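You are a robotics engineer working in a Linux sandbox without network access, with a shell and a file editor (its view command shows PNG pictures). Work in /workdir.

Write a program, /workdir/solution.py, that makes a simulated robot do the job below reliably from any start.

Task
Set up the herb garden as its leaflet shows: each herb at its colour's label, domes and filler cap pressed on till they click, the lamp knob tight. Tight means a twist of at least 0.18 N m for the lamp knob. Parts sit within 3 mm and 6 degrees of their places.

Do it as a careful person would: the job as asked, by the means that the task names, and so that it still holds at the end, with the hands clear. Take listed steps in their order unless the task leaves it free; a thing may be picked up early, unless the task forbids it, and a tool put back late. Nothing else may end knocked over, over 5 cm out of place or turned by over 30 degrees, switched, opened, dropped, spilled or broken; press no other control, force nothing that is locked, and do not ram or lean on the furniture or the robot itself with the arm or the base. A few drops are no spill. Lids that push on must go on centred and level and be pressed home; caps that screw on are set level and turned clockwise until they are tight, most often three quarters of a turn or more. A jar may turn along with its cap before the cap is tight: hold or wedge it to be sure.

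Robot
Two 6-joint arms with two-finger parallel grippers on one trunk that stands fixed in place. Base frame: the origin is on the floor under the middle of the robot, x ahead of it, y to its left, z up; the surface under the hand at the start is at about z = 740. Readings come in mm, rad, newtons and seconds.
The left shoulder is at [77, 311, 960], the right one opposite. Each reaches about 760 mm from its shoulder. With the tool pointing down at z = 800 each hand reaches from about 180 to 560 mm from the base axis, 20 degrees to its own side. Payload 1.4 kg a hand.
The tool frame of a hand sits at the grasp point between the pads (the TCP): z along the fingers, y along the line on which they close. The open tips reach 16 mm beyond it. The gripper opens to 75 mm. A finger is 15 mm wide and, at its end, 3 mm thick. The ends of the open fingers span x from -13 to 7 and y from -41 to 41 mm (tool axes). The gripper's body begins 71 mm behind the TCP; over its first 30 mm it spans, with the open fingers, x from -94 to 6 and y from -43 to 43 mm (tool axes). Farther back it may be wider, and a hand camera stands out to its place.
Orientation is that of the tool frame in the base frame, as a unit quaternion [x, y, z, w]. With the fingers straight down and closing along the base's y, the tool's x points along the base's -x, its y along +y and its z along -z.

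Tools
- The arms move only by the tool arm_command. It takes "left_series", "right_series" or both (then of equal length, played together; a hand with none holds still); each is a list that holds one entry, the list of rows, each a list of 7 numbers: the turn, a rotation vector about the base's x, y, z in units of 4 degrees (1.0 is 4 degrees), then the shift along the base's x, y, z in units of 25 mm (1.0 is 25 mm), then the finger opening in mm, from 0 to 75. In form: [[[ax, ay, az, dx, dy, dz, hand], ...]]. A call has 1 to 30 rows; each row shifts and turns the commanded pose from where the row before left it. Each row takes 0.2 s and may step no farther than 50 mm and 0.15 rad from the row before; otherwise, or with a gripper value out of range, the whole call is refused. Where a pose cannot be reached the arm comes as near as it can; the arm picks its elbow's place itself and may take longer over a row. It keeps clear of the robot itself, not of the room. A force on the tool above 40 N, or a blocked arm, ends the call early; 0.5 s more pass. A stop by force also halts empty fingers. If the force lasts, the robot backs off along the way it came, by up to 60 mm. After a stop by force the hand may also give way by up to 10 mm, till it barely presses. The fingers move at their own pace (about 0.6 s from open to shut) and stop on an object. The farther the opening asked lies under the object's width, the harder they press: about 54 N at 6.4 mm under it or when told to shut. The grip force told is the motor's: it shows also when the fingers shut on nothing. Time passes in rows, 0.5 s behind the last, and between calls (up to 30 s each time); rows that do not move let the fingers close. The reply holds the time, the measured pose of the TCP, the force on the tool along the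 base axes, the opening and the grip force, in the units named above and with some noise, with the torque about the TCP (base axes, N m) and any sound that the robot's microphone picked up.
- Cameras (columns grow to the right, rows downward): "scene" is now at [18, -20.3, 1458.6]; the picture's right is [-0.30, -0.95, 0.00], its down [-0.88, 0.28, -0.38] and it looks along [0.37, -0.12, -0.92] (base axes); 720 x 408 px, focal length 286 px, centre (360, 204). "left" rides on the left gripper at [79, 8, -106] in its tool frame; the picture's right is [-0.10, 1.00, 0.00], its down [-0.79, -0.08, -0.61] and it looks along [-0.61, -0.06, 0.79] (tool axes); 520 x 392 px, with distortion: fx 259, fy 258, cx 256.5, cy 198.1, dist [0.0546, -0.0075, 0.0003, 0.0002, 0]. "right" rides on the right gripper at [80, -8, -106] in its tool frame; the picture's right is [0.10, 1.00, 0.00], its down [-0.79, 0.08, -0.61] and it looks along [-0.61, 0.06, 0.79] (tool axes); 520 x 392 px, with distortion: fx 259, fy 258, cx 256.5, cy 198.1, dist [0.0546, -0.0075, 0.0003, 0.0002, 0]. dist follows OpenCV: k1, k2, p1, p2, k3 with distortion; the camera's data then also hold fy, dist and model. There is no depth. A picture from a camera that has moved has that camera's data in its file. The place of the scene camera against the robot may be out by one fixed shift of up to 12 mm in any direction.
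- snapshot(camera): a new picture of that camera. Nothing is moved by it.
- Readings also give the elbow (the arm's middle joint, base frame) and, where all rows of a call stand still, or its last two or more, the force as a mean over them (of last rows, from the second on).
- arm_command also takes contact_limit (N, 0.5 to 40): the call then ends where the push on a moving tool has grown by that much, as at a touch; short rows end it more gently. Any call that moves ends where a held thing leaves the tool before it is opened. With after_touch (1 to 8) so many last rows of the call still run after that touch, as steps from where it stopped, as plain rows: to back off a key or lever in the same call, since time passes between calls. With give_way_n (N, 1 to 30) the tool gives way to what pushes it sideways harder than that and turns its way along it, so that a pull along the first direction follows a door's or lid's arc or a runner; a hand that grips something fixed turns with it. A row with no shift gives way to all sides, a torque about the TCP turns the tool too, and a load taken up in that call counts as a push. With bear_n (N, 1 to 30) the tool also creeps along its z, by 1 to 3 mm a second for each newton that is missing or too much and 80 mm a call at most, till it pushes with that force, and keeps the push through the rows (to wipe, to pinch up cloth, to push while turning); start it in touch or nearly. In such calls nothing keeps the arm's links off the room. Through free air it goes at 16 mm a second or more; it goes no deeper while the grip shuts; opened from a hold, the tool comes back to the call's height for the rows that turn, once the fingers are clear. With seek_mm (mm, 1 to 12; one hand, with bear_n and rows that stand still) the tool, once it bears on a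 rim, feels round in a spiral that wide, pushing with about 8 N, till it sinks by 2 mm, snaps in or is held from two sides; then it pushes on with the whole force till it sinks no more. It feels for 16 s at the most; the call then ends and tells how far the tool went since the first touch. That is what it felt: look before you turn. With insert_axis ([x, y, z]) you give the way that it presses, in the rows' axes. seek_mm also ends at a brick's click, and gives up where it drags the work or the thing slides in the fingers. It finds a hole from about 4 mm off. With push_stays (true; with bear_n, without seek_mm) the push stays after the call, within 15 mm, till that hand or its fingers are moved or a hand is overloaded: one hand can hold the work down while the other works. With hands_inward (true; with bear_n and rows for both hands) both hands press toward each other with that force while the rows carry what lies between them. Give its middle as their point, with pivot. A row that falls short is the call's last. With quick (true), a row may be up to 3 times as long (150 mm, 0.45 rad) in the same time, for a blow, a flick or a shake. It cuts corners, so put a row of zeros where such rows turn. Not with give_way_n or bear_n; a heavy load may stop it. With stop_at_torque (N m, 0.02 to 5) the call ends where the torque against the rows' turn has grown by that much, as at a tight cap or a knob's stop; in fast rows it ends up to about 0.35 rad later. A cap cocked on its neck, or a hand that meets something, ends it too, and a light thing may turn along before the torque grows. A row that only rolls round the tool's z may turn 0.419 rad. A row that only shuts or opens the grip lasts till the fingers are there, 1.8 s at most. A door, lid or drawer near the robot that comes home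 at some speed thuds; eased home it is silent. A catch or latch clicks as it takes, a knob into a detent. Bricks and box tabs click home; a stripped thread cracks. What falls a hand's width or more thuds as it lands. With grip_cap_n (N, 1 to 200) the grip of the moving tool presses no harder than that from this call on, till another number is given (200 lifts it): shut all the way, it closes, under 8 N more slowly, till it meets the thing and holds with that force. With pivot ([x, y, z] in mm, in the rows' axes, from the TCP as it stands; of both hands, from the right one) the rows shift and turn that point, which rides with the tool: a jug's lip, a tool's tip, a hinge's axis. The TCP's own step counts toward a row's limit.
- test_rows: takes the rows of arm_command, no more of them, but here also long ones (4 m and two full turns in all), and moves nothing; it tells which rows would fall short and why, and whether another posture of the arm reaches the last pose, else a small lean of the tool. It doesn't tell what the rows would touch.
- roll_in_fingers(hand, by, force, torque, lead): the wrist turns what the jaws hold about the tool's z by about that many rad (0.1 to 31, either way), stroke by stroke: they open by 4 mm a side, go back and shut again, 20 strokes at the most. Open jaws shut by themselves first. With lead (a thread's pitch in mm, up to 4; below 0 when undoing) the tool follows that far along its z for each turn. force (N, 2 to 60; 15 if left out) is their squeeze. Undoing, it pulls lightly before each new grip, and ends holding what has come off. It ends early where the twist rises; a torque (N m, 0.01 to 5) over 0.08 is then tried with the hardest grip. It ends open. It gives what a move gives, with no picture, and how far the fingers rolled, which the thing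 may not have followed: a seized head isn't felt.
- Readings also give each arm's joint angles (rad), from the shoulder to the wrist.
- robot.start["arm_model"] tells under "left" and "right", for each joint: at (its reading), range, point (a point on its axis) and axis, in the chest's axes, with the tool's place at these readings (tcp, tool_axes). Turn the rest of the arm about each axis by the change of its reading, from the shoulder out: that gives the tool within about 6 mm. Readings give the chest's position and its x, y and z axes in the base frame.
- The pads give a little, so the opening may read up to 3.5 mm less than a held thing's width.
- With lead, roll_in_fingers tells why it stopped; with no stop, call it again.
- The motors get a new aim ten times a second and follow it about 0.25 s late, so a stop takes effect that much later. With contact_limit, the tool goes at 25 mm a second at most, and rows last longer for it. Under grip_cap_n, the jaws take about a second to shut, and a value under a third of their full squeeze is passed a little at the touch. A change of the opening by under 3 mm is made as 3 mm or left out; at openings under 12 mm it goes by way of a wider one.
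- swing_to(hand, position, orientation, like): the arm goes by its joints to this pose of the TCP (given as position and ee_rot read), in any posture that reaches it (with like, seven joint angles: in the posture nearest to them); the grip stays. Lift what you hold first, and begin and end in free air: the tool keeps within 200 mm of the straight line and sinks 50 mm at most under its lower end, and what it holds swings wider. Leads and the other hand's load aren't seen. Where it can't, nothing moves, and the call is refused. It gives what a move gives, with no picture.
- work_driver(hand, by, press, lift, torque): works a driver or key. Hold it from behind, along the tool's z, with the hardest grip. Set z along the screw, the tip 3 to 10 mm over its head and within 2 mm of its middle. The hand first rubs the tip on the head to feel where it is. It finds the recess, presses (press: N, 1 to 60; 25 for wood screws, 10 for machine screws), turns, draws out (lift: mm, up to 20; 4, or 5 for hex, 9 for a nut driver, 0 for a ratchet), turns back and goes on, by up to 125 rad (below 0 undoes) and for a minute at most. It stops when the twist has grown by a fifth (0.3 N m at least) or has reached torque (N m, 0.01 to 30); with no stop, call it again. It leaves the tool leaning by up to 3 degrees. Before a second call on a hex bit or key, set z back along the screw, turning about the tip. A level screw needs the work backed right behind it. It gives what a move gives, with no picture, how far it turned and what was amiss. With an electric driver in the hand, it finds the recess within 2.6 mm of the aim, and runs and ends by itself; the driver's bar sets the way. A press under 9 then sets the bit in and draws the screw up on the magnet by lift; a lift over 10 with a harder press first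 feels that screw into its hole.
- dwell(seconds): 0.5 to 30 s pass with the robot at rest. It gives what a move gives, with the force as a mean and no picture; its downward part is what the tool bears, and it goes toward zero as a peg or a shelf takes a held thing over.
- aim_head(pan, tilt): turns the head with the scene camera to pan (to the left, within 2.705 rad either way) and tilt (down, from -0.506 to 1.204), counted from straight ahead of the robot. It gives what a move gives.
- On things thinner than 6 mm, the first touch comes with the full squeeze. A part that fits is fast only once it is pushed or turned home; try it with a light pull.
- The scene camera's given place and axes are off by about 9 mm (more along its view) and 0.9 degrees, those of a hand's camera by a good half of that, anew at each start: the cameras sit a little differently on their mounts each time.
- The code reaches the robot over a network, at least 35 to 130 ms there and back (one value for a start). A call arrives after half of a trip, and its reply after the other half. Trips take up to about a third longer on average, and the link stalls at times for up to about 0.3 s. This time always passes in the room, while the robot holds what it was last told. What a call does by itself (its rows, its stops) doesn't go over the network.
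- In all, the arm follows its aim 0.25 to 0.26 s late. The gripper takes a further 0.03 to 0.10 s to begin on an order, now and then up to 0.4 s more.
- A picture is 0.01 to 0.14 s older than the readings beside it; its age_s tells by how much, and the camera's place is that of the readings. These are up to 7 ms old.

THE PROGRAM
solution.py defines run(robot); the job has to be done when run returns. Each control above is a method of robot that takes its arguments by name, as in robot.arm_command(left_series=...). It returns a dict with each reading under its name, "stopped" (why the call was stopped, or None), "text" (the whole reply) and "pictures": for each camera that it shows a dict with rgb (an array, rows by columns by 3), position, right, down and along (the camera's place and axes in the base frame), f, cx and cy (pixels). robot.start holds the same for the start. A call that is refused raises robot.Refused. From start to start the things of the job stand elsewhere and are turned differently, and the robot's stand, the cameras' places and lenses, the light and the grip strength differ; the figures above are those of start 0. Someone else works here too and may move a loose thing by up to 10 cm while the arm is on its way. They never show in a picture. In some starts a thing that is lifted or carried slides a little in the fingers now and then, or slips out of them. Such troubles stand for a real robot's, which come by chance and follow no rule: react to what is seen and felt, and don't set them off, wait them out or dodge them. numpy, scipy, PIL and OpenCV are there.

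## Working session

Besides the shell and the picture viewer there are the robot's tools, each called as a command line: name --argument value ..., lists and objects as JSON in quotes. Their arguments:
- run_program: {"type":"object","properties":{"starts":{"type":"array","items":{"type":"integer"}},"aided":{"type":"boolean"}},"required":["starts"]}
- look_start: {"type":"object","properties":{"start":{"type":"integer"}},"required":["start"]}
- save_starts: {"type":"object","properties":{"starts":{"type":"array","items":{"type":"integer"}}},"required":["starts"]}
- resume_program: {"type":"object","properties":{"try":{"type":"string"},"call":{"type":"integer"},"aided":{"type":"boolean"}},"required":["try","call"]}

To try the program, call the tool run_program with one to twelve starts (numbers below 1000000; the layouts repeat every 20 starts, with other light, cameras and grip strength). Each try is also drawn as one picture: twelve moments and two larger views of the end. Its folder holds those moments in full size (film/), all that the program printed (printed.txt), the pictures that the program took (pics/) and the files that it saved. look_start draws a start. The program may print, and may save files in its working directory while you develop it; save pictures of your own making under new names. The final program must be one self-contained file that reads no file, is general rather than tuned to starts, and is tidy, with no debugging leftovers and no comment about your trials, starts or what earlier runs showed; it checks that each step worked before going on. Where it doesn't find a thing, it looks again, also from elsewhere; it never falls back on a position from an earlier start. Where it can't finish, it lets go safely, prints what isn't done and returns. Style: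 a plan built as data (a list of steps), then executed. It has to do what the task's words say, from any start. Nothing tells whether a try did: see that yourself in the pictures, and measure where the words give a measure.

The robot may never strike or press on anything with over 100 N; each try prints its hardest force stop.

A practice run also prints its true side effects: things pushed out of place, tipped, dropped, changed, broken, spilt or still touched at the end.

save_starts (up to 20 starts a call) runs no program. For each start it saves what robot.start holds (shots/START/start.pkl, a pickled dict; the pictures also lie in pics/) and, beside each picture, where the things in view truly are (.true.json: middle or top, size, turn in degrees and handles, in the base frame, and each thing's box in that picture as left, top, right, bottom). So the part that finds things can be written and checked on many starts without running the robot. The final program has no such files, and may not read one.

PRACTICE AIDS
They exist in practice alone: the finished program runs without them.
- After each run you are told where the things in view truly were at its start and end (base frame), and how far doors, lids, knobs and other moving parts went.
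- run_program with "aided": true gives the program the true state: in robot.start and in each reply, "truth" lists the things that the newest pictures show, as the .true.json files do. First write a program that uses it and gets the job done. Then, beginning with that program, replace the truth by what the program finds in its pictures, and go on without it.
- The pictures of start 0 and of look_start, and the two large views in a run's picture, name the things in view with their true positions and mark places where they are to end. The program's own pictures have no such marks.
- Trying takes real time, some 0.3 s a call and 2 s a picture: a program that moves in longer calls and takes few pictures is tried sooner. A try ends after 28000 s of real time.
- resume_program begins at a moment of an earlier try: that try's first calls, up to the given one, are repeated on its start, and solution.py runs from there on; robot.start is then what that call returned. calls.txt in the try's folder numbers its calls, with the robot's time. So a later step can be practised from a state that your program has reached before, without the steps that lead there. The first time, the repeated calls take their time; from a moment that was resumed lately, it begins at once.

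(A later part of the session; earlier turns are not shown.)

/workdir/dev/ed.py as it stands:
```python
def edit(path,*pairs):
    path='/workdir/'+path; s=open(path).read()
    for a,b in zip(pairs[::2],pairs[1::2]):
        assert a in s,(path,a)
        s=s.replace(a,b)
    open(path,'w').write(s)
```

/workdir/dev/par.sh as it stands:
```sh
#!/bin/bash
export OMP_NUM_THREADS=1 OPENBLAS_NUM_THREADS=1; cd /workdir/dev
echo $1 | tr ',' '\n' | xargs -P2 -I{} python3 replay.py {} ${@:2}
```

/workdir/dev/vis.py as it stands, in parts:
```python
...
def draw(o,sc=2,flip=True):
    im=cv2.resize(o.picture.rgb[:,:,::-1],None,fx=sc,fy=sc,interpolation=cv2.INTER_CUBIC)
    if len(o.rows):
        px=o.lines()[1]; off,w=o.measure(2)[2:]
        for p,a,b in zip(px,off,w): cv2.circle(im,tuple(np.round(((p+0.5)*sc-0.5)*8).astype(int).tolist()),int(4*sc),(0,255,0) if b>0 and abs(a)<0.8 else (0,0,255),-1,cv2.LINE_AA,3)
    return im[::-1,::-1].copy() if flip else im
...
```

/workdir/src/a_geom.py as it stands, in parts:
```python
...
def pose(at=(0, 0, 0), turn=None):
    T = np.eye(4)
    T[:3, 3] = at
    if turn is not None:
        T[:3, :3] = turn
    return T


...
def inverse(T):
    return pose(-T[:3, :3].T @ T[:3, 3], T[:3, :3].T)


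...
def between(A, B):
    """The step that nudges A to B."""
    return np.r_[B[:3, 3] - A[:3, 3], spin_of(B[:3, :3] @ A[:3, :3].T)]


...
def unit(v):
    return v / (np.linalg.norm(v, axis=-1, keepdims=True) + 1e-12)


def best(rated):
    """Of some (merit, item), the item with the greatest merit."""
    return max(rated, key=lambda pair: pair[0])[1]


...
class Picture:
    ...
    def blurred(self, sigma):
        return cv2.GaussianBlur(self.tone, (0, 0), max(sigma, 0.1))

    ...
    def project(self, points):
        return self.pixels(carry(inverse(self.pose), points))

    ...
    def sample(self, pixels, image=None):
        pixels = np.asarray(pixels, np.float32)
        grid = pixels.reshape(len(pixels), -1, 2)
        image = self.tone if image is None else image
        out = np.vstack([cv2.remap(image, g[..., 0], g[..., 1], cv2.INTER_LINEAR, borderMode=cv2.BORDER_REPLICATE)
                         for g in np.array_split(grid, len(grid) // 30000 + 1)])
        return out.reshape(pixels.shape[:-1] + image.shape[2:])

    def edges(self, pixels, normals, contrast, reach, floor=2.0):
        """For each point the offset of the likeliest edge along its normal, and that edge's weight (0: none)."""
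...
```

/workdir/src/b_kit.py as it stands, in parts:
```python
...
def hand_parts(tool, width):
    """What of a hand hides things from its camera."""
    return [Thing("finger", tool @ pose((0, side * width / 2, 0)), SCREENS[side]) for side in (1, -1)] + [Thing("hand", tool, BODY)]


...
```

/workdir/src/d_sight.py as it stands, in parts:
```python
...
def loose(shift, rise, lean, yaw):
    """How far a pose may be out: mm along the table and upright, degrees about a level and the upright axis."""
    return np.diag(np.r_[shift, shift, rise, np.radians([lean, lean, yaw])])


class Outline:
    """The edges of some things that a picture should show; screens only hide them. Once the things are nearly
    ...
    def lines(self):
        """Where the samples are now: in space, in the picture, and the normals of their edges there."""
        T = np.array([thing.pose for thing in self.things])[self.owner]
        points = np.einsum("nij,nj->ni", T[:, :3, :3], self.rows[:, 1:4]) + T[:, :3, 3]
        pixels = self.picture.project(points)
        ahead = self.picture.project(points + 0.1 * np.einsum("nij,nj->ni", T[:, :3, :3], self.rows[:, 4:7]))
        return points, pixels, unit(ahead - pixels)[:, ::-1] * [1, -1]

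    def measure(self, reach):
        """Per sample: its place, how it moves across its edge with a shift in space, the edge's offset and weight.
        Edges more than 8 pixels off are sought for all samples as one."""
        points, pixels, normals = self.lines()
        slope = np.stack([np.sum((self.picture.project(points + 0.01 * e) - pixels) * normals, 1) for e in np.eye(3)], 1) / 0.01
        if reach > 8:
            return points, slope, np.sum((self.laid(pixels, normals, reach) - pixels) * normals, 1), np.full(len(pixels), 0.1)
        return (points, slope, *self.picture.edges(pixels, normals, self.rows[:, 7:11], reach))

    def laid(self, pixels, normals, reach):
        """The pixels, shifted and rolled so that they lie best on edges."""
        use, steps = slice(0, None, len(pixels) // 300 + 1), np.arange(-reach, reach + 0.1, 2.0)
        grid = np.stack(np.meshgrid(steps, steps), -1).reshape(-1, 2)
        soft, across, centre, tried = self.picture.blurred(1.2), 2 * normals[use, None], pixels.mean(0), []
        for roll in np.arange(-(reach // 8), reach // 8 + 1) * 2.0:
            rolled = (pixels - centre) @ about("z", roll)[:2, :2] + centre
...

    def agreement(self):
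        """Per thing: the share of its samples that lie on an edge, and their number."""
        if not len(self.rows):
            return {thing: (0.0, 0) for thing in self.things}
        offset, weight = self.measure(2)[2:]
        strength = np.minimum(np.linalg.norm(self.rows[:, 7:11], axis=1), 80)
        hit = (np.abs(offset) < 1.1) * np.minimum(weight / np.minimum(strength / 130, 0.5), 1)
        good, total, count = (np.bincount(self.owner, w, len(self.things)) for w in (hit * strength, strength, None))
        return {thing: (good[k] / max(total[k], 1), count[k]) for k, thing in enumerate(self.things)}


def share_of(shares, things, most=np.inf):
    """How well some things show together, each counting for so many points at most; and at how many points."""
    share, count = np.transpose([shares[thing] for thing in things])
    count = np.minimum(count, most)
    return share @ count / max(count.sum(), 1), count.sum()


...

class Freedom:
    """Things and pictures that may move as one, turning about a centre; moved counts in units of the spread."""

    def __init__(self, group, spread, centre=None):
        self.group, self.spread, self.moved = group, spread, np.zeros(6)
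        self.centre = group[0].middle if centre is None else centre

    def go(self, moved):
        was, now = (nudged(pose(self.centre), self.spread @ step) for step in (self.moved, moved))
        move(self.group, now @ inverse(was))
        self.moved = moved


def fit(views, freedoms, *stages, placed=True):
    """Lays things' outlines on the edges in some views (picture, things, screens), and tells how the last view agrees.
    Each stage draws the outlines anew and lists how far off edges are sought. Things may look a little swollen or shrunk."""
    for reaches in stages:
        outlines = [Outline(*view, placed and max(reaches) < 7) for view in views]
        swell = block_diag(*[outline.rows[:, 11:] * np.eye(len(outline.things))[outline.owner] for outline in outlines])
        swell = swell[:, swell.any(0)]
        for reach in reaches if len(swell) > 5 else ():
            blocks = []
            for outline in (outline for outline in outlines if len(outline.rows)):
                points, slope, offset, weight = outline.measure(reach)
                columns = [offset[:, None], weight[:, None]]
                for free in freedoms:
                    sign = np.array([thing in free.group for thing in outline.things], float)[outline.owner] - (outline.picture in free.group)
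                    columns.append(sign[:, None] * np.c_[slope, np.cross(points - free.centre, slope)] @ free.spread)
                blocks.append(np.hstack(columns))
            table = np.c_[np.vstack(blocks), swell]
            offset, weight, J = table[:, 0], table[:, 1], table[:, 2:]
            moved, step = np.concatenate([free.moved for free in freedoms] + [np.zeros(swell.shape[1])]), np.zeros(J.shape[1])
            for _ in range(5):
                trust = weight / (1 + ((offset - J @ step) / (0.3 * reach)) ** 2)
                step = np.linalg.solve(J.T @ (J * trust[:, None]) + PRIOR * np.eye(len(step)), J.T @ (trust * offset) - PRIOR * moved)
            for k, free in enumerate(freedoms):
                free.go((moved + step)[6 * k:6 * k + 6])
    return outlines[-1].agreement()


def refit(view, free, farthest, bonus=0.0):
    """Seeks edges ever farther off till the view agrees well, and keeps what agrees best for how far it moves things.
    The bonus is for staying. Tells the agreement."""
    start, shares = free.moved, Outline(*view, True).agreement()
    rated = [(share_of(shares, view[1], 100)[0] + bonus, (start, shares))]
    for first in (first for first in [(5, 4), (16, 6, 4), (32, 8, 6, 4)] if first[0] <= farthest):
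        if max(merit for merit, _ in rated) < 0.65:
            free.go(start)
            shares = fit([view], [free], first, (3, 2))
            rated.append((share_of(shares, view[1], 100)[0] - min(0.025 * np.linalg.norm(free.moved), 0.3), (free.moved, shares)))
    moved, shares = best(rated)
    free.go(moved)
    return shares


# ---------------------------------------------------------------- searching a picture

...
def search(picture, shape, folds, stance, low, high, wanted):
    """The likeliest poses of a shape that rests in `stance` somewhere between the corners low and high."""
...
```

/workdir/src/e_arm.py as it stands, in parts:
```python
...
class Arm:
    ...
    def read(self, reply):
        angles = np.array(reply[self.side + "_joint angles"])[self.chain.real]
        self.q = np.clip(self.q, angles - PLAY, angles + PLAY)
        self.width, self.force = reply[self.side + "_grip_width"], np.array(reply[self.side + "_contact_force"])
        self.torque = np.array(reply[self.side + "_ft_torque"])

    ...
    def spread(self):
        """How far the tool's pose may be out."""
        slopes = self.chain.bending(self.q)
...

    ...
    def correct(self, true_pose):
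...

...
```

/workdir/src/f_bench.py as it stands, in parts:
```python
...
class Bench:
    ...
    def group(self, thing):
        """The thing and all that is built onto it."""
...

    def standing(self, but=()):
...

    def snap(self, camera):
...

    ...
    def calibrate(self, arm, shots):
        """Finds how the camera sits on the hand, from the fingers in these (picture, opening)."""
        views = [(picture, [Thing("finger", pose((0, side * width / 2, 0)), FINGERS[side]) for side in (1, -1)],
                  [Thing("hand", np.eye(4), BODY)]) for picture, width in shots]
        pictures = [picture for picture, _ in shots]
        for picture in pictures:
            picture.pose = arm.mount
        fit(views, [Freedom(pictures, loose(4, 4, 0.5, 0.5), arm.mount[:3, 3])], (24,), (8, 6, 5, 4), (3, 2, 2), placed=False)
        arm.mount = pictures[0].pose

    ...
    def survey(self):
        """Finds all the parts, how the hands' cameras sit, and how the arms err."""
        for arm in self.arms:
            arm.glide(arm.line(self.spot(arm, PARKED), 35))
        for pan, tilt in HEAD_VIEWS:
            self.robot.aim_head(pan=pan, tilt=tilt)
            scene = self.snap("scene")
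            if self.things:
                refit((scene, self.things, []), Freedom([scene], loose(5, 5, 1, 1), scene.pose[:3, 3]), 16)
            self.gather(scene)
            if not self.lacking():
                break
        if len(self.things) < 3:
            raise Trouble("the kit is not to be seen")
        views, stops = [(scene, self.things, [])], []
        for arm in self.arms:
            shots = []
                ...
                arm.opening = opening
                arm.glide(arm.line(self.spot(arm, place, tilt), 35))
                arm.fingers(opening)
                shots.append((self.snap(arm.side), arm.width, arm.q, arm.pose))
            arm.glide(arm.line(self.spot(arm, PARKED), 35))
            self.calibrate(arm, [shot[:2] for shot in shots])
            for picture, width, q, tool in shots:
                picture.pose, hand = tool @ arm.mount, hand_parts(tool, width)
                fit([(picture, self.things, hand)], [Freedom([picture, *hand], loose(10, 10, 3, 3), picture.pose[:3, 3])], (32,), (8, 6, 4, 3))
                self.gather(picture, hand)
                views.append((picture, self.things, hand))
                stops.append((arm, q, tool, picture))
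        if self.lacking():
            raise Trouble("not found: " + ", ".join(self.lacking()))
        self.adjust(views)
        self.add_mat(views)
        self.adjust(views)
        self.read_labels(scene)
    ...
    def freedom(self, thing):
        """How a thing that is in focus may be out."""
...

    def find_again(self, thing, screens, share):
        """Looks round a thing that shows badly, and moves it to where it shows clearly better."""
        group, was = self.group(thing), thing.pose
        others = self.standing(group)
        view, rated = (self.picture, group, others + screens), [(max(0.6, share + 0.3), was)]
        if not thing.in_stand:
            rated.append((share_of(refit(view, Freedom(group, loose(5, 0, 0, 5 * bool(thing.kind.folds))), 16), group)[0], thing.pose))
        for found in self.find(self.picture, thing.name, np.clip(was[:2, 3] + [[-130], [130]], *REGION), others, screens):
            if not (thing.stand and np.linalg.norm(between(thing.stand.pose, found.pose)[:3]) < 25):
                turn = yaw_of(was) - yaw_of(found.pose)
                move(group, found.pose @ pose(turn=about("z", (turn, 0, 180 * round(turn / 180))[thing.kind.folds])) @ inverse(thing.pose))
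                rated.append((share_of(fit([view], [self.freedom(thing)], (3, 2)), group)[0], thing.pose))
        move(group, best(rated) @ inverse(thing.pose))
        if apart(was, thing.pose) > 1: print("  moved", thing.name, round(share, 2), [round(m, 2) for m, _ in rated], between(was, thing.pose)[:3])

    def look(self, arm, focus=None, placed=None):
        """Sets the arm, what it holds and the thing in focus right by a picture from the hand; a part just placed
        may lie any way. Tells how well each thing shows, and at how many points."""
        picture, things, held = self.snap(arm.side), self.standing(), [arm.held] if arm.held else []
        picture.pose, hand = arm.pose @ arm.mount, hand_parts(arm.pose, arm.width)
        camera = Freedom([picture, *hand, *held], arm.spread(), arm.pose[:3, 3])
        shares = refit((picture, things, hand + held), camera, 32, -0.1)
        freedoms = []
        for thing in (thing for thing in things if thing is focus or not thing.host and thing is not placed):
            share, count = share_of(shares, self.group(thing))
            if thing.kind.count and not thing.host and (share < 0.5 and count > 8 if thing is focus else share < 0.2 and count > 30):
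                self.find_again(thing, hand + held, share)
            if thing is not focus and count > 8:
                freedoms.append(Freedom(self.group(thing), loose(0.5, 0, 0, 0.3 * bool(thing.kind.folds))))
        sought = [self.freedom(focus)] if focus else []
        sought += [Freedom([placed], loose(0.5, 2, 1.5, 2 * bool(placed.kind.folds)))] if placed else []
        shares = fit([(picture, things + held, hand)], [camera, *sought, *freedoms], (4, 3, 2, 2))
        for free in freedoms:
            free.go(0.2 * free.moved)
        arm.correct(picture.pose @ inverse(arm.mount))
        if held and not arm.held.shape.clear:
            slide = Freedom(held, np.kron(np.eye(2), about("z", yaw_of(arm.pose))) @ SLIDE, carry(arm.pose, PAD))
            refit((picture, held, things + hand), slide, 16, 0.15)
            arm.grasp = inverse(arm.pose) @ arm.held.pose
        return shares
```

View /workdir/pics/m.png

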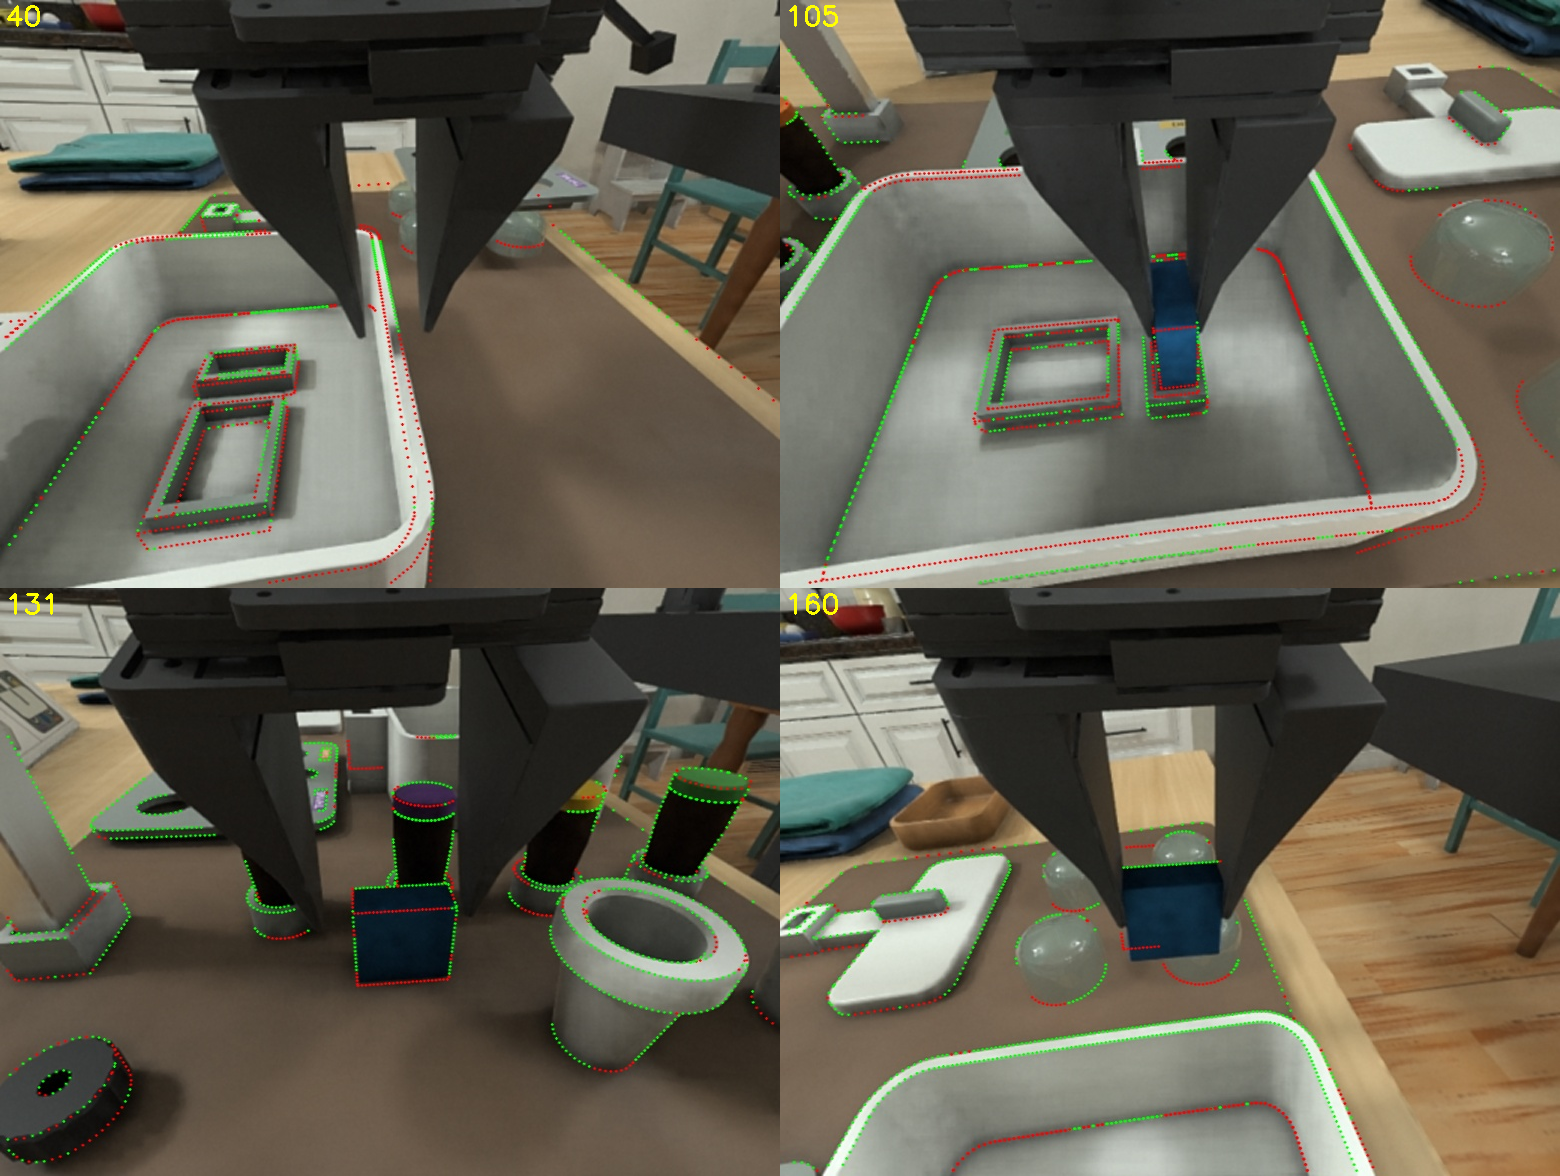

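```bash
cd /workdir/dev; python3 - <<'E'
from ed import edit
s=open('/workdir/src/d_sight.py').read()
a=s.index('    def measure(self, reach):'); b=s.index('    def agreement(self):')
s=s[:a]+'''    def measure(self, reach):
        """Per sample: the offset of the likeliest edge, and its weight."""
        return self.picture.edges(*self.lines()[1:], self.rows[:, 7:11], reach)

    def motions(self, freedoms):
        """How each sample moves in the picture with each of the freedoms' steps."""
        points, pixels, _ = self.lines()
        slope = np.stack([self.picture.project(points + 0.01 * e) - pixels for e in np.eye(3)], -1) / 0.01
        columns = []
        for free in freedoms:
            sign = np.array([thing in free.group for thing in self.things], float)[self.owner] - (self.picture in free.group)
            columns.append(sign[:, None, None] * np.dstack([slope, np.cross((points - free.centre)[:, None], slope)]) @ free.spread)
        return np.dstack(columns)

'''+s[b:]
s=s.replace('self.measure(2)[2:]','self.measure(2)')
a=s.index('            blocks = []\n'); b=s.index('            moved, step = np.concatenate')
s=s[:a]+'''            seen = [outline for outline in outlines if len(outline.rows)]
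            offset, weight = np.hstack([outline.measure(reach) for outline in seen])
            J = np.c_[np.vstack([np.einsum("ni,nik->nk", outline.lines()[2], outline.motions(freedoms)) for outline in seen]), swell]
'''+s[b:]
a=s.index('def refit('); b=s.index('# ---------------------------------------------------------------- searching a picture')
s=s[:a]+'''def scatter(view, free, width):
    """Tries thousands of moves of a freedom, so many spreads wide and then ever closer round the best, for the one
    that lays most samples on edges."""
    outline = Outline(*view)
    if len(outline.rows) < 12:
        return
    draw, picture = np.random.default_rng(0), outline.picture
    chance = np.bincount(outline.owner)[outline.owner] ** -0.5
    use = draw.choice(len(chance), min(len(chance), 160), replace=False, p=chance / chance.sum())
    pixels, normals = (a[use, None] for a in outline.lines()[1:])
    motions, contrast, elite = outline.motions([free])[use], unit(outline.rows[use, 7:11]), np.zeros((1, 6))
    for count, size, blur in ((6000, 1, 2), (2000, 0.35, 1.6), (1500, 0.15, 1.2), (1000, 0.06, 1)):
        tries = np.r_[elite, elite[draw.integers(len(elite), size=count)] + draw.normal(0, width * size, (count, 6))]
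        at, soft = pixels + (motions @ (tries - free.moved).T).swapaxes(1, 2), picture.blurred(blur)
        change = picture.sample(at + 1.4 * blur * normals, soft) - picture.sample(at - 1.4 * blur * normals, soft)
        merit = np.tanh(np.einsum("nkc,nc->nk", change, contrast) / 30).mean(0) - 0.015 * np.linalg.norm(tries, axis=1) / width
        elite = tries[np.argsort(-merit)[:12]]
    free.go(elite[0])


def refit(view, free, widths, bonus=0.0, least=0.0):
    """Searches ever wider till the view agrees well, and keeps what agrees best for how far it moves things.
    A move has to gain the bonus, and to reach the least share. Tells the agreement."""
    start, shares = free.moved, Outline(*view, True).agreement()
    rated = [(max(share_of(shares, view[1], 200)[0] + bonus, least), (start, shares))]
    for width in widths:
        if max(merit for merit, _ in rated) < 0.7:
            free.go(start)
            if width:
                scatter(view, free, width)
            shares = fit([view], [free], (3, 3) if width else (5, 4), (3, 2))
            rated.append((share_of(shares, view[1], 200)[0] - min(0.02 * np.linalg.norm(free.moved), 0.3), (free.moved, shares)))
    moved, shares = best(rated)
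    free.go(moved)
    return shares


'''+s[b:]
s=s.replace("Outline(*view, placed and max(reaches) < 7)","Outline(*view, placed)")
open('/workdir/src/d_sight.py','w').write(s)
edit('dev/vis.py','o.measure(2)[2:]','o.measure(2)')
edit('src/f_bench.py','''        fit(views, [Freedom(pictures, loose(4, 4, 0.5, 0.5), arm.mount[:3, 3])], (24,), (8, 6, 5, 4), (3, 2, 2), placed=False)
''','''        mount = Freedom(pictures, loose(4, 4, 0.5, 0.5), arm.mount[:3, 3])
        scatter(views[0], mount, 1)
        fit(views, [mount], (6, 5, 4), (3, 2, 2), placed=False)
''','''Freedom([scene], loose(5, 5, 1, 1), scene.pose[:3, 3]), 16)''','''Freedom([scene], loose(5, 5, 1, 1), scene.pose[:3, 3]), (0, 1))''',
'''                fit([(picture, self.things, hand)], [Freedom([picture, *hand], loose(10, 10, 3, 3), picture.pose[:3, 3])], (32,), (8, 6, 4, 3))
''','''                shares = refit((picture, self.things, hand), Freedom([picture, *hand], loose(8, 8, 2.5, 2.5), picture.pose[:3, 3]), (1, 1.5, 2))
                print("  view", round(share_of(shares, self.things, 200)[0], 2), between(tool, picture.pose @ inverse(arm.mount)) * np.repeat([1, 57], 3))
''','''loose(5, 0, 0, 5 * bool(thing.kind.folds))), 16), group)''','''loose(4, 0, 0, 4 * bool(thing.kind.folds))), (0, 2)), group)''',
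'''            refit((picture, held, things + hand), slide, 16, 0.15)''','''            refit((picture, held, things + hand), slide, (0, 2), 0.15, 0.55)''')
s=open('/workdir/src/f_bench.py').read()
a=s.index('    def look(self'); b=s.index('        arm.correct(')
s=s[:a]+'''    def align(self, arm, hand, landmarks, focus, placed):
        """Sets the hand right by the landmarks, then all that its picture shows together."""
        picture, things, held = self.picture, self.standing(), [arm.held] if arm.held else []
        camera = Freedom([picture, *hand, *held], arm.spread(), arm.pose[:3, 3])
        refit((picture, landmarks, self.standing(landmarks) + hand + held), camera, (0, 1.5, 4), -0.15)
        shares, freedoms = Outline(picture, things, hand + held, True).agreement(), []
        for thing in (thing for thing in things if not thing.host and thing is not placed):
            share, count = share_of(shares, self.group(thing))
            if thing.kind.count and (share < 0.5 and count > 8 if thing is focus else share < 0.2 and count > 30):
                self.find_again(thing, hand + held, share)
            if thing is not focus and count > 8:
                freedoms.append(Freedom(self.group(thing), loose(0.5, 0, 0, 0.3 * bool(thing.kind.folds))))
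        sought = [self.freedom(focus)] if focus else []
        sought += [Freedom([placed], loose(0.5, 2, 1.5, 2 * bool(placed.kind.folds)))] if placed else []
        shares = fit([(picture, things + held, hand)], [camera, *sought, *freedoms], (4, 3, 2, 2))
        for free in freedoms:
            free.go(0.2 * free.moved)
        return shares

    def look(self, arm, focus=None, placed=None):
        """Sets the arm, what it holds and the thing in focus right by a picture from the hand; a part just placed
        may lie any way. Tells how well each thing shows, and at how many points."""
        picture, things, held = self.snap(arm.side), self.standing(), [arm.held] if arm.held else []
        picture.pose, hand = arm.pose @ arm.mount, hand_parts(arm.pose, arm.width)
        movers, rated = [picture, *hand, *held, *things], []
        were = [mover.pose for mover in movers]
        for doubted in ([], self.group(focus)) if focus else [[]]:
            put(movers, were)
            shares = self.align(arm, hand, self.standing(doubted), focus, placed)
            rated.append((share_of(shares, things, 200)[0], (shares, [mover.pose for mover in movers])))
            if rated[0][0] > 0.68:
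                break
        shares, poses = best(rated)
        put(movers, poses)
'''+s[b:]
open('/workdir/src/f_bench.py','w').write(s)
edit('src/d_sight.py','''class Freedom:''','''def put(group, poses):
    for member, T in zip(group, poses):
        member.pose = T


class Freedom:''')
E
time ./par.sh 1,2,3,4,5,13,14,15,16,17,18,19 60; cat /tmp/rp/*.txt | grep -v "^[0-9]" | cut -c1-90 | paste - - - - - - - - | sed 's/  */ /g; s/view//g' | cut -c1-330; grep -h "take<draw" /tmp/rp/*.txt | cut -c1-150 | awk 'NR%2==1'
```

```text
  0.88 [-9.5 0.3 -0.1 2. 2. 1.4]	  0.86 [-9.6 -2.3 -0.4 1.7 2.3 1.2]	  0.8 [-9.6 -5.1 -1.3 1.4 2.4 1.2]	  0.81 [-17.6 -10.9 0.8 -0.4 0.1 -1.1]	  0.74 [-18.6 -8.4 2.2 -0.9 -0. -1.1]	  0.64 [-16.2 -10. 1.5 -0.7 0.7 -1. ]	 mat [53, 53, 54, 54]	_start1 level 749.3 [-0.9 3.7 1.3] [array([491.8, -39.9, 749. ])] ('dill', 'basil', 'chi
 moved deck 0.03 [0.6, np.float64(0.98), np.float64(0.98)] [10.4 29.6 0. ]	  0.75 [-4.1 23.4 -6.2 0.3 2.1 2.8]	  0.73 [-4.9 19.9 -4.8 0.3 2. 2.6]	  0.7 [-5.5 19.7 -7.1 -0.3 2.2 2.3]	  0.81 [-5.7 23.3 -5.6 0.2 -2.4 2.3]	  0.73 [-4.7 24.1 -5.2 0. -2.4 2.7]	  0.7 [-7.6 24. -5.3 -0.2 -2.8 2.5]	 mat [52, 52, 52, 52]
start13 level 748.0 [-0.1 3.5 1.2] [array([491.8, -40. , 749. ])] ('dill', 'basil', 'chi	  0.85 [-7.5 10.9 5.9 1.1 -1.3 1.7]	  0.77 [-6.3 12. 4.9 1.3 -1. 1.6]	  0.74 [-6.2 10. 5.2 1.1 -1. 1.5]	  0.9 [-7. 0.7 -3.7 -1.4 4.5 -2.4]	  0.85 [-6.8 5.7 -1.6 -1.2 4.7 -2.2]	  0.77 [-5.2 6.1 -6. -0.7 5.2 -1.8]	 mat [44, 45, 58, 58]
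start14 level 749.2 [0. 3.8 1.3] [array([492., -40., 749.])] ('dill', 'basil', 'chive', '	  0.83 [-12. -16.4 -1.1 -0.3 -3.3 2.2]	  0.82 [-11.3 -17.1 -1. 0.2 -3.2 1.8]	  0.83 [-11.3 -17.7 0.1 -0.2 -2.9 2. ]	  0.82 [-15.7 -13.6 0.1 -0.3 0.3 -3.8]	  0.81 [-15.3 -13.3 0.5 -0.7 0.1 -3.7]	  0.7 [-14.6 -14. -0.2 -0. 0.5 -3.2]	 mat [42,
start15 level 747.2 [-0.4 3.7 1.2] [array([491.7, -39.9, 749. ])] ('dill', 'basil', 'chi	  0.79 [-6.7 5.9 -4.1 0. 0.8 -5.8]	  0.72 [-5. 4.6 -2.8 -0.5 0.6 -5.9]	  0.7 [-6. 5.2 -3.6 0.1 0.8 -6. ]	  0.87 [-8.7 3.9 -3.2 1. 0.7 -1.6]	  0.84 [-8.1 5.2 -2.5 0.9 0.7 -1.4]	  0.84 [-8.6 4.7 -3.4 1.2 0.6 -1.1]	 mat [45, 44, 47, 49]
start16 level 748.8 [-0.3 3.7 1.3] [array([491.7, -40. , 749. ])] ('dill', 'basil', 'chi	  0.84 [-4.3 11.9 1.4 -1.5 -0.6 0.6]	  0.84 [-3.5 12. 1. -1.4 -0.8 0.4]	  0.77 [-3.6 11.6 1.2 -1.4 -0.4 0.1]	  0.87 [-8.7 9.9 -1.5 -1.3 -0.5 3.1]	  0.82 [-8.5 11.3 -1.3 -1.3 -0.1 3.4]	  0.85 [-8. 11.6 -0.9 -1.5 -0. 3.5]	 mat [45, 45, 46, 46]
start17 level 747.4 [-0.7 3.7 1.2] [array([491.8, -39.9, 749. ])] ('dill', 'basil', 'chi	  0.83 [-13.5 -3.9 -3.2 -0.9 -3.5 2.7]	  0.83 [-12.9 -3.4 -2.9 -0.4 -3.8 2.6]	  0.8 [-13.3 -1. -2. -0.7 -3.5 2.5]	  0.83 [-6.4 4.4 -2.7 -0.1 -1.8 1.7]	  0.75 [-5.6 5.2 -2.3 -0.4 -1.8 2. ]	  0.77 [-5.6 5.7 -2.1 -0.2 -1.7 2.7]	 mat [42, 43, 42
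start18 level 746.4 [1.1 3.7 1.3] [array([491.2, -39.9, 749. ])] ('dill', 'basil', 'chive'	  0.64 [ -4.7 2.9 -12.2 0.5 0.1 1.9]	  0.62 [-5. 0.7 -9.2 0.5 0.4 1.8]	  0.55 [ -6.7 0.5 -11. -0.1 0.9 2.1]	  0.59 [ -5.3 3.4 -16.7 0.3 2.3 1.7]	  0.46 [ -4.8 7.1 -14.9 0.9 2.3 1.9]	  0.46 [-10.5 7.3 -19.2 1.3 1.4 1.7]	 mat [66, 66, 67, 67
start19 level 749.2 [0.1 3.7 1.2] [array([491.8, -40.1, 749. ])] ('dill', 'basil', 'chive'	  0.86 [-1. 0.4 -0.4 0.7 0.8 -1.8]	  0.8 [-0.1 -1.5 -0.1 0.4 0.9 -2.1]	  0.79 [ 0. -4.2 -0.4 0.4 1.1 -2.1]	  0.85 [-6.1 -8.1 2.9 -1. -1. 0.8]	  0.78 [-7.2 -6.7 3.1 -1.4 -1. 1. ]	  0.64 [-5.9 -6.8 3.1 -1.4 -0.7 0.6]	 mat [50, 52, 55, 55]
_start2 level 748.1 [-0.7 3.7 1.2] [array([491.8, -40. , 749. ])] ('dill', 'basil', 'chi	  0.76 [ 0.2 -8.7 4.3 0.9 1.8 -1.6]	  0.72 [ 1.2 -10.9 2.1 0.3 1.6 -2. ]	  0.63 [ 2.5 -12.8 0.7 0.5 1.8 -1.8]	  0.62 [ -3.2 -26.5 8.7 -0.8 -0.8 1.4]	  0.6 [ -3.4 -26.9 7.2 -0.9 -0.9 1.9]	  0.52 [ 1.3 -23.6 9.2 -1.6 -0.2 1.4]	 mat [53, 55, 57
_start3 level 748.3 [-0.4 3.7 1.2] [array([491.7, -39.9, 749. ])] ('dill', 'basil', 'chi	  0.76 [ -3.7 2.1 -11.1 1.8 2. 1. ]	  0.76 [-4.7 -1.3 -9.7 1.7 2.2 0.8]	  0.65 [ -6.9 -0.2 -11.8 1.5 2.6 1. ]	  0.69 [ 1.8 3.2 -3.7 2.1 -1.5 0.5]	  0.68 [ 2.5 4.2 -3.3 1.8 -2.1 0.6]	  0.64 [ 1.1 2.9 -3.7 2.3 -2.3 1.3]	 mat [38, 44, 49, 49]
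_start4 level 748.1 [1.3 3.8 1.3] [array([491.5, -39.8, 749. ])] ('dill', 'basil', 'chive'	  0.85 [-6.1 16.9 -1.9 1.9 4.1 -2.3]	  0.83 [-5.8 13.7 -1.4 1.1 4.3 -2.5]	  0.81 [-6.1 13.3 -3.6 1.4 4.5 -2.5]	  0.84 [-3.5 5. 3.4 0.3 -1.7 1.9]	  0.76 [-3.1 5.7 3.9 -0. -2. 2. ]	  0.7 [-2. 6.9 4.3 -0.2 -1.4 2.1]	 mat [45, 45, 57, 57]
_start5 level 749.0 [0.4 3.8 1.2] [array([491.7, -39.9, 749. ])] ('dill', 'basil', 'chive'	 moved tank 0.38 [np.float64(0.68), np.float64(0.74)] [-1.2 -0.5 0. ]						
42 take<draw l tcp[492 -25 829] fix[-1.3 12.2 -4.2 0.6 2 0.1] 0.82 0.4s | tank 0.75/1038 d[-0.5 0.2 0.1]
39 take<draw l tcp[496 -26 834] fix[3.4 8.2 -1.4 -0.2 0.8 0.2] 0.77 0.3s | tank 0.75/1002 d[-0.5 -0.6 0.1]
40 take<draw l tcp[495 -25 841] fix[-0.3 3.8 -3.3 1.1 -0.4 0.1] 0.83 0.3s | tank 0.79/927 d[0.3 0.4 -0.1]
37 take<draw l tcp[494 -30 835] fix[-2.6 3 -4.3 1.8 -1 0] 0.83 0.3s | tank 0.76/874 d[0.7 0.1 -0.1]
41 take<draw l tcp[501 -34 836] fix[6.2 6.3 -2.8 0 0 0.2] 0.72 0.4s | tank 0.65/916 d[-0.2 -0.2 0]
40 take<draw l tcp[493 -32 839] fix[-1.6 4.9 -3 0.3 -0.8 0.1] 0.80 0.2s | tank 0.79/788 d[0.7 0.3 -0.2]
37 take<draw l tcp[496 -30 838] fix[0 -1.3 -4.6 2 -1.4 0.1] 0.84 0.1s | tank 0.79/909 d[0.6 0 -0.1]
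38 take<draw l tcp[495 -25 838] fix[3.1 6.9 -3.8 1 0.1 0.1] 0.78 0.2s | tank 0.71/903 d[-0.1 0.1 0]
42 take<draw l tcp[499 -33 835] fix[5 9.7 -2.8 0.3 0.3 0.2] 0.81 0.3s | tank 0.68/956 d[-0.1 0.6 0.1]
37 take<draw l tcp[497 -31 837] fix[4.8 9.4 -2.6 -0.1 0.6 0.2] 0.75 0.5s | tank 0.69/885 d[-0.6 0.2 0.1]
43 take<draw l tcp[496 -24 832] fix[7.5 5.7 -2.7 0.9 0.8 0.2] 0.81 0.2s | tank 0.73/991 d[-0.9 0.6 0.2]
40 take<draw l tcp[495 -22 828] fix[5.7 13.3 -3.4 -0.1 1.5 0.3] 0.83 1.5s | tank 0.74/932 d[-1 -0.4 0.2]
real	2m29.484s
user	4m40.692s
sys	0m8.612s
```

```bash
cd /workdir/dev; cat > rs.py <<'E'
import re,sys,glob,numpy as np,collections
np.set_printoptions(precision=2,suppress=True,linewidth=200)
E=collections.defaultdict(list); FX=[];T=[]
for f in sorted(glob.glob('/tmp/rp/*.txt')):
    s=f[8:-4]; L=open(f).read().split('\n'); k=0
    for i,l in enumerate(L):
        if 'moved' in l and k<6: k+=1; print(s,L[i+1][:14],l.replace('np.float64',''))
        m=re.match(r'(\d+) (\S+) [lr] tcp\[.*?\] fix\[(.*?)\] (\S+) (\S+)s',l)
        if not m: continue
        fx=np.array(m[3].split(),float); FX.append(fx); T.append(float(m[5]))
        mi=re.search(r'MISS\[(.*?)\]',l); mi=np.array(mi[1].split(),float) if mi else np.zeros(6)
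        if k<6 and (float(m[4])<0.55 or 'SLID' in l or np.linalg.norm(mi[:3])>2 or np.linalg.norm(mi[3:5])>3 or (np.linalg.norm(fx[:3])>6 and int(m[1])>50)): k+=1; print(s,l[:190])
        for n,e in re.findall(r'E:(\w+)\[(.*?)\]',l): E[n,m[2][:4]].append(np.array(e.split(),float))
print('fix rms',np.sqrt(np.median(np.square(FX),0))*1.48,'time',np.mean(T))
for k,v in sorted(E.items()):
    if len(v)>15: print(k,len(v),np.median(v,0),np.percentile(np.abs(v-np.median(v,0)),90,0))
E
time ./par.sh 1,2,3,4,13,14,16,17,18,19; python3 rs.py
```

```text
1 26 take<make r   moved deck 0.03 [0.6, (0.98), (0.98)] [10.4 29.6  0. ]
1 60 draw_tank l tcp[359 -33 799] fix[1.4 1.6 -0.9 0.2 -0.1 0.4] 0.81 0.2s | tank 0.45/917 SLID[-0.1 0.3 -0.3 -0.5 -0.6 -0.3]
1 96 take l tcp[   moved filter 0.42 [(0.72), (0.84), (0.82)] [-0.1 -0.9  0. ]
1 107 insert l tcp[390 -61 805] fix[-0.8 -0.4 -0.1 0 0 -0.1] 0.82 0.4s | tank 0.85/1266 d[0.1 0.2 -0] | filter 0.54/48 SLID[1.4 0.2 -0.4 0.1 2.2 0.4] E:fil[-0.4 0.5 -0.6]
1 173 insert r t   moved tank 0.43 [(0.73), (0.87)] [0.5 0.6 0. ]
1 512 take r tcp   moved dome 0.2 [0.6, (0.71), (0.71)] [ 1.1 -0.1  0. ]
13 51 draw_tank l tcp[429 -36 799] fix[1.6 0.3 -1.3 0.2 0 0.2] 0.91 0.1s | tank 0.55/902 SLID[0.2 0.1 -0.4 -0.3 -0.2 -0.2]
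13 55 draw_tank l tcp[335 -38 800] fix[0.2 0.2 -0.4 0.1 0 0] 0.71 0.1s | tank 0.49/883 SLID[-0.5 0.2 0.1 -0.2 -0.6 0.1]
13 63 put_down< r tcp[574 -40 841] fix[-0.2 -0.9 -2 -0.2 0.2 0] 0.84 0.2s | deck 0.06/1026 SLID[1.8 0 5.7 0 -2.2 -0.1] E:dec[0.9 0.6 3.3]
13 67 put_down< r tcp[576 -39 786] fix[-0.3 -1.3 -0.7 -0.2 0.1 -0.1] 0.77 0.2s | deck 0.32/766 SLID[-0.1 -0.6 0 1.4 -0.4 -0.4] E:dec[1.7 -0.9 3.3]
13 71 put_down< r   moved tank 0.02 [0.6, (0.64)] [-4.2 -2.7  0. ]
13 71 put_down< r tcp[576 -37 805] fix[-8.8 -4.6 -8.1 -0.7 1.2 0.2] 0.77 0.5s | deck 0.97/693 d[2 1.5 -0] E:dec[-0.3 -2.4 4]
14 81 take l tcp[   moved filter 0.39 [(0.69), (0.69)] [ 1.9 -0.5  0. ]
14 143 put_down< r tcp[587 -19 877] fix[0.1 0.1 0.5 0.1 0 -0] 0.49 0.2s | deck 0.82/984
14 146 put_down< r tcp[576 -33 785] fix[-1.2 0.2 0.3 -0.1 0.1 0] 0.81 0.1s | deck 0.30/741 SLID[1.1 0 -0.9 0.2 2.9 0.1] E:dec[1.4 0.2 3.9]
14 166 put_down< r tcp[580 -23 860] fix[0 0 -0.3 0 0 -0] 0.38 0.2s | deck 0.84/989
14 178 take r tcp   moved deck 0.49 [(0.79), (0.81), (0.8)] [2.2 0.2 0. ]
14 188 insert r tcp[405 -38 850] fix[0 0.4 -0.1 0.1 -0.1 0.2] 0.25 0.9s | tank 0.00/0 d[0 0 0] | deck 0.87/980 E:dec[-9.2 -6 -5.4]
15 51 draw_tank l tcp[436 -32 801] fix[2.8 -0.3 -0.5 0 -0.3 0.4] 0.92 0.2s | tank 0.52/841 SLID[0.4 -0.3 0.1 0.4 0.4 -0.2]
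15 53 draw_tank l tcp[372 -33 801] fix[0.5 0.9 0.3 0 -0.3 0.3] 0.91 0.2s | tank 0.54/834 SLID[-0.1 0.2 -0.2 -0.4 -0.4 -0.2]
16 58 draw_tank l tcp[360 -37 803] fix[0.6 0.7 -0.6 0.2 0 0.1] 0.79 0.1s | tank 0.51/868 SLID[-0.1 -0.2 0.1 0.1 -0.7 -0.3]
16 98 insert l tcp[399 -65 790] fix[-0.5 0.2 -0.3 0 0.1 -0.1] 0.69 0.6s | tank 0.80/1265 d[0.2 0.3 -0] | filter 0.47/49 SLID[0 0 0.9 -0.2 -0.4 -0] E:fil[0.4 0.8 -1.1]
16 121 insert l tcp[402 -15 820] fix[0.5 2.8 -1.3 0.5 0.3 -0] 0.76 0.7s | tank 0.76/1171 d[-0.1 -0.9 0.2] | pump 0.52/149 SLID[-0.7 -0.2 0.4 0.3 -0.6 0.2] E:pum[0.3 -0.4 0.6]
16 135 take r tcp   moved deck 0.06 [0.6, (0.09), (0.85)] [  1.2 -63.2   0. ]
16 175 take l tcp   moved cap 0.44 [(0.74), (0.92), (0.88)] [ 0.1 -1.8  0. ]
16 452 take r tcp   moved dome 0.37 [(0.67), (0.82), (0.79)] [1.9 0.2 0. ]
17 48 draw_tank l tcp[435 -35 801] fix[1.8 -0.3 -0.1 -0.1 -0.2 0.2] 0.96 0.1s | tank 0.37/805 SLID[0.6 -0.1 0.4 0.2 0.5 0]
17 167 take l tcp   moved cap 0.0 [0.6, (0.0), (0.91)] [-50.2 -34.3   0. ]
18 47 draw_tank l tcp[435 -35 800] fix[3.5 -1.1 -0.1 -0.2 -0.4 0.4] 0.89 0.1s | tank 0.42/888 SLID[1 0.1 -1.1 -0.3 1.1 -0.2]
18 69 put_down< r   moved tank 0.01 [0.6, (0.65)] [-1.8  0.5  0. ]
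18 83 take l tcp[   moved filter 0.14 [0.6, (0.77), (0.66)] [0.8 0.9 0. ]
18 91 insert l tcp[396 -65 792] fix[0.7 1.5 -0.4 0.1 0.1 0.2] 0.75 0.3s | tank 0.85/1293 d[0 0 0] | filter 0.55/52 SLID[0 0.3 0.8 -0.5 -0.5 0.3] E:fil[0.5 1.2 -0.8]
18 126 insert l tcp[400 -20 790] fix[0.1 0.2 -0.6 0 0 0] 0.80 0.3s | tank 0.83/1253 d[0.1 0 0] | pump 0.49/119 SLID[-2.1 0 -1.1 0 -4.4 0.1] E:pum[-0.1 0 2]
18 128 insert l tcp[401 -20 786] fix[0 -0.1 0.1 -0.1 -0.1 -0] 0.81 0.2s | tank 0.84/1245 d[-0.1 0 -0] | pump 0.46/127 SLID[1.5 0 1.4 -0.1 3.5 0.1] E:pum[0 0.6 0.2]
19 57 draw_tank l tcp[332 -39 799] fix[-0.5 0.5 -0.3 0.1 0.1 0] 0.67 0.2s | tank 0.54/872 SLID[-0.1 0.3 -0.1 -0.5 -0.3 -0.1]
19 147 take l tcp   moved pump 0.02 [0.6, (0.21), (0.9)] [-15.  -30.7   0. ]
19 186 take r tcp[578 -35 779] fix[2.1 1 -2.5 0.2 -0.2 0.2] 0.54 1.6s | deck 0.98/795 d[0.3 0.3 0.2] E:dec[2.2 1 -0]
19 244 insert l tcp[347 -36 832] fix[0 0 -0.1 0.1 0 -0] 0.91 0.2s | tank 0.94/1011 d[0.3 0.1 -0] | cap 0.54/37 SLID[0 0 0 0 -0.1 0] E:cap[-0.1 -0.5 0.6]
19 267 take l tcp   moved basket 0.44 [(0.74), (0.88), (0.89)] [0.9 1.6 0. ]
19 503 take r tcp   moved dome 0.44 [(0.74), (0.78), (0.74)] [1.5 0.1 0. ]
2 98 insert l tcp[399 -55 814] fix[0.9 3.2 -1.3 0.6 0.4 -0] 0.80 0.7s | tank 0.81/1346 d[-0.4 1.4 -0.2] | filter 0.52/53 SLID[-1.5 -0.2 0.9 0 -3.2 -0.4] E:fil[0.2 -0.9 -1]
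2 142 insert l tcp[398 -60 798] fix[0.3 0.7 -0.2 0.1 0 0] 0.77 0.3s | tank 0.84/1334 d[0 -0.2 0] | filter 0.53/55 SLID[2.2 0.4 -0.8 -0.1 3.8 0.5] E:fil[-0.6 -0.2 -0.7]
2 149 insert l tcp[394 -62 802] fix[0.2 -1.2 0.7 -0.1 -0.2 -0] 0.87 0.3s | tank 0.83/1301 d[0.2 0.1 -0] | filter 0.55/54 SLID[-1.6 -0.2 0.2 -0.1 -2.1 -0.3] E:fil[0.1 0.4 -0]
2 179 insert l tcp[394 -13 796] fix[0.1 0.2 -0.2 0 0 -0] 0.83 0.3s | tank 0.80/1119 d[0.1 0 0] | pump 0.60/141 SLID[-0.5 0.1 -1.2 -0.1 -2 -0.1] E:pum[-0.1 0.3 1.9]
2 187 insert l tcp[395 -15 790] fix[0.1 -0.2 -0.6 0.2 -0.1 -0] 0.80 0.4s | tank 0.81/1118 d[0 0.1 -0] | pump 0.49/117 SLID[0.6 0.1 0.7 0 1.4 0.1] E:pum[0.1 -0.4 0.6]
2 278 take l tcp   moved basket 0.44 [(0.74), (0.93), (0.93)] [0.8 1.8 0. ]
3 58 put_down< r tcp[575 -42 835] fix[0.8 -0.9 -2 -0.2 0.3 0] 0.83 0.1s | deck 0.07/961 SLID[1 -0.1 2.6 0 -0.7 -0.2] E:dec[1 0.4 3.2]
3 80 take l tcp[   moved filter 0.27 [0.6, (0.72), (0.73)] [0.5 0.5 0. ]
3 181 insert l tcp[353 -36 833] fix[0.7 0.5 0.2 0 -0.1 0.1] 0.94 0.2s | tank 0.96/983 d[-0.1 -0.2 0.1] | cap 0.52/37 SLID[-0.2 -0.1 0.2 0.1 -2 -0] E:cap[0 -0.8 -0.8]
3 654 insert l tcp[476 -39 917] fix[-0.3 -0.1 0 -0.1 0 -0] 0.87 0.1s | tank 0.75/135 d[0 0.3 -0.1] | mast 0.46/131 SLID[-4.6 1.3 3.4 -0.3 -2.9 0.6] E:mas[-2.6 1.7 0.1]
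4 137 take r tcp   moved tank 0.1 [0.6, (0.97)] [-1.1 -0.5  0. ]
4 207 take l tcp   moved basket 0.48 [(0.78), (0.95), (0.95)] [ 0.3  1.7 -0. ]
4 428 take r tcp   moved dome 0.28 [0.6, (0.69), (0.68)] [-1.6  0.1  0. ]
4 446 seated r tcp[441 -93 872] fix[0.4 -0.7 0.8 0 -0.1 -0] 0.79 0.2s | tank 0.79/743 d[0.1 -0.3 0.1] | dome 0.91/22 MISS[0.2 0.2 2.2 -0.1 -0.4 0]
4 462 take r tcp   moved dome 0.45 [(0.75), (0.82), (0.81)] [-1.6 -1.   0. ]
4 466 take r tcp   moved dome 0.34 [(0.64), (0.89), (0.89)] [-1.4  1.   0. ]
5 40 take<draw l   moved tank 0.38 [(0.68), (0.74)] [-1.2 -0.5  0. ]
5 55 draw_tank l tcp[440 -31 803] fix[3.7 -0.6 -1.8 -0.1 -0.4 0.2] 0.92 0.1s | tank 0.28/878 SLID[-0.6 -1.6 2.9 2.2 -0.3 0.3]
fix rms [0.44 0.44 0.59 0.15 0.15 0.15] time 0.2635645302897278
('bas', 'inse') 243 [ 0.5  0.1 -0.3] [0.8 0.8 0.7]
('bas', 'seat') 48 [ 0.4  0.3 -0.4] [1.  0.8 0.7]
('bas', 'take') 162 [ 0.1 -0.1 -0.2] [0.5 0.5 0.2]
('cap', 'inse') 84 [ 0.6 -0.3 -0.3] [0.77 0.77 1.1 ]
('cap', 'take') 36 [ 0.1 -0.2  0.2] [0.4  0.55 0.9 ]
('chi', 'inse') 53 [-0.3  0.6 -0.1] [1.3 0.8 1.2]
('chi', 'take') 57 [-0.2  0.1  0. ] [0.6  0.5  0.24]
('dec', 'inse') 58 [0.3 0.7 3.4] [0.7 0.9 0.6]
('dec', 'put_') 49 [ 0.8 -0.2  3.7] [1.2  1.12 0.82]
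('dec', 'take') 94 [0.3 0.  4. ] [0.6 0.7 1. ]
('dil', 'inse') 47 [ 0.1  0.1 -0.5] [1.24 0.7  0.94]
('dil', 'take') 39 [-0.3 -0.1  0. ] [0.44 0.72 0.6 ]
('dom', 'inse') 186 [0.6  0.5  0.35] [2.1  1.3  1.65]
('dom', 'seat') 29 [ 0.   0.3 -0.4] [1.36 1.26 0.9 ]
('dom', 'take') 130 [ 0.6 -0.9 -0.1] [1.91 1.   0.  ]
('fil', 'inse') 101 [0.3 0.4 0. ] [0.7 1.2 0.7]
('fil', 'take') 43 [ 0.1 -0.3  0. ] [0.3  0.38 0.  ]
('lam', 'inse') 48 [0.5 0.5 0.2] [0.6  0.9  0.53]
('lam', 'scre') 91 [ 0.   0.1 -0.1] [1.  1.  0.7]
('mas', 'inse') 94 [-0.85  0.6   0.1 ] [4.15 1.1  2.37]
('mas', 'take') 45 [-0.1  0.1  0. ] [2.86 1.32 0.5 ]
('pum', 'inse') 53 [ 0.1 -0.2  0.7] [0.68 0.6  0.6 ]
('pum', 'take') 41 [ 0.  -0.1  0. ] [0.3 0.3 0. ]
('thy', 'inse') 50 [ 0.1   0.1  -0.75] [0.71 0.6  1.05]
('thy', 'take') 32 [-0.1  0.2  0. ] [0.2 0.3 0. ]
real	6m59.856s
user	13m7.605s
sys	0m11.722s
```

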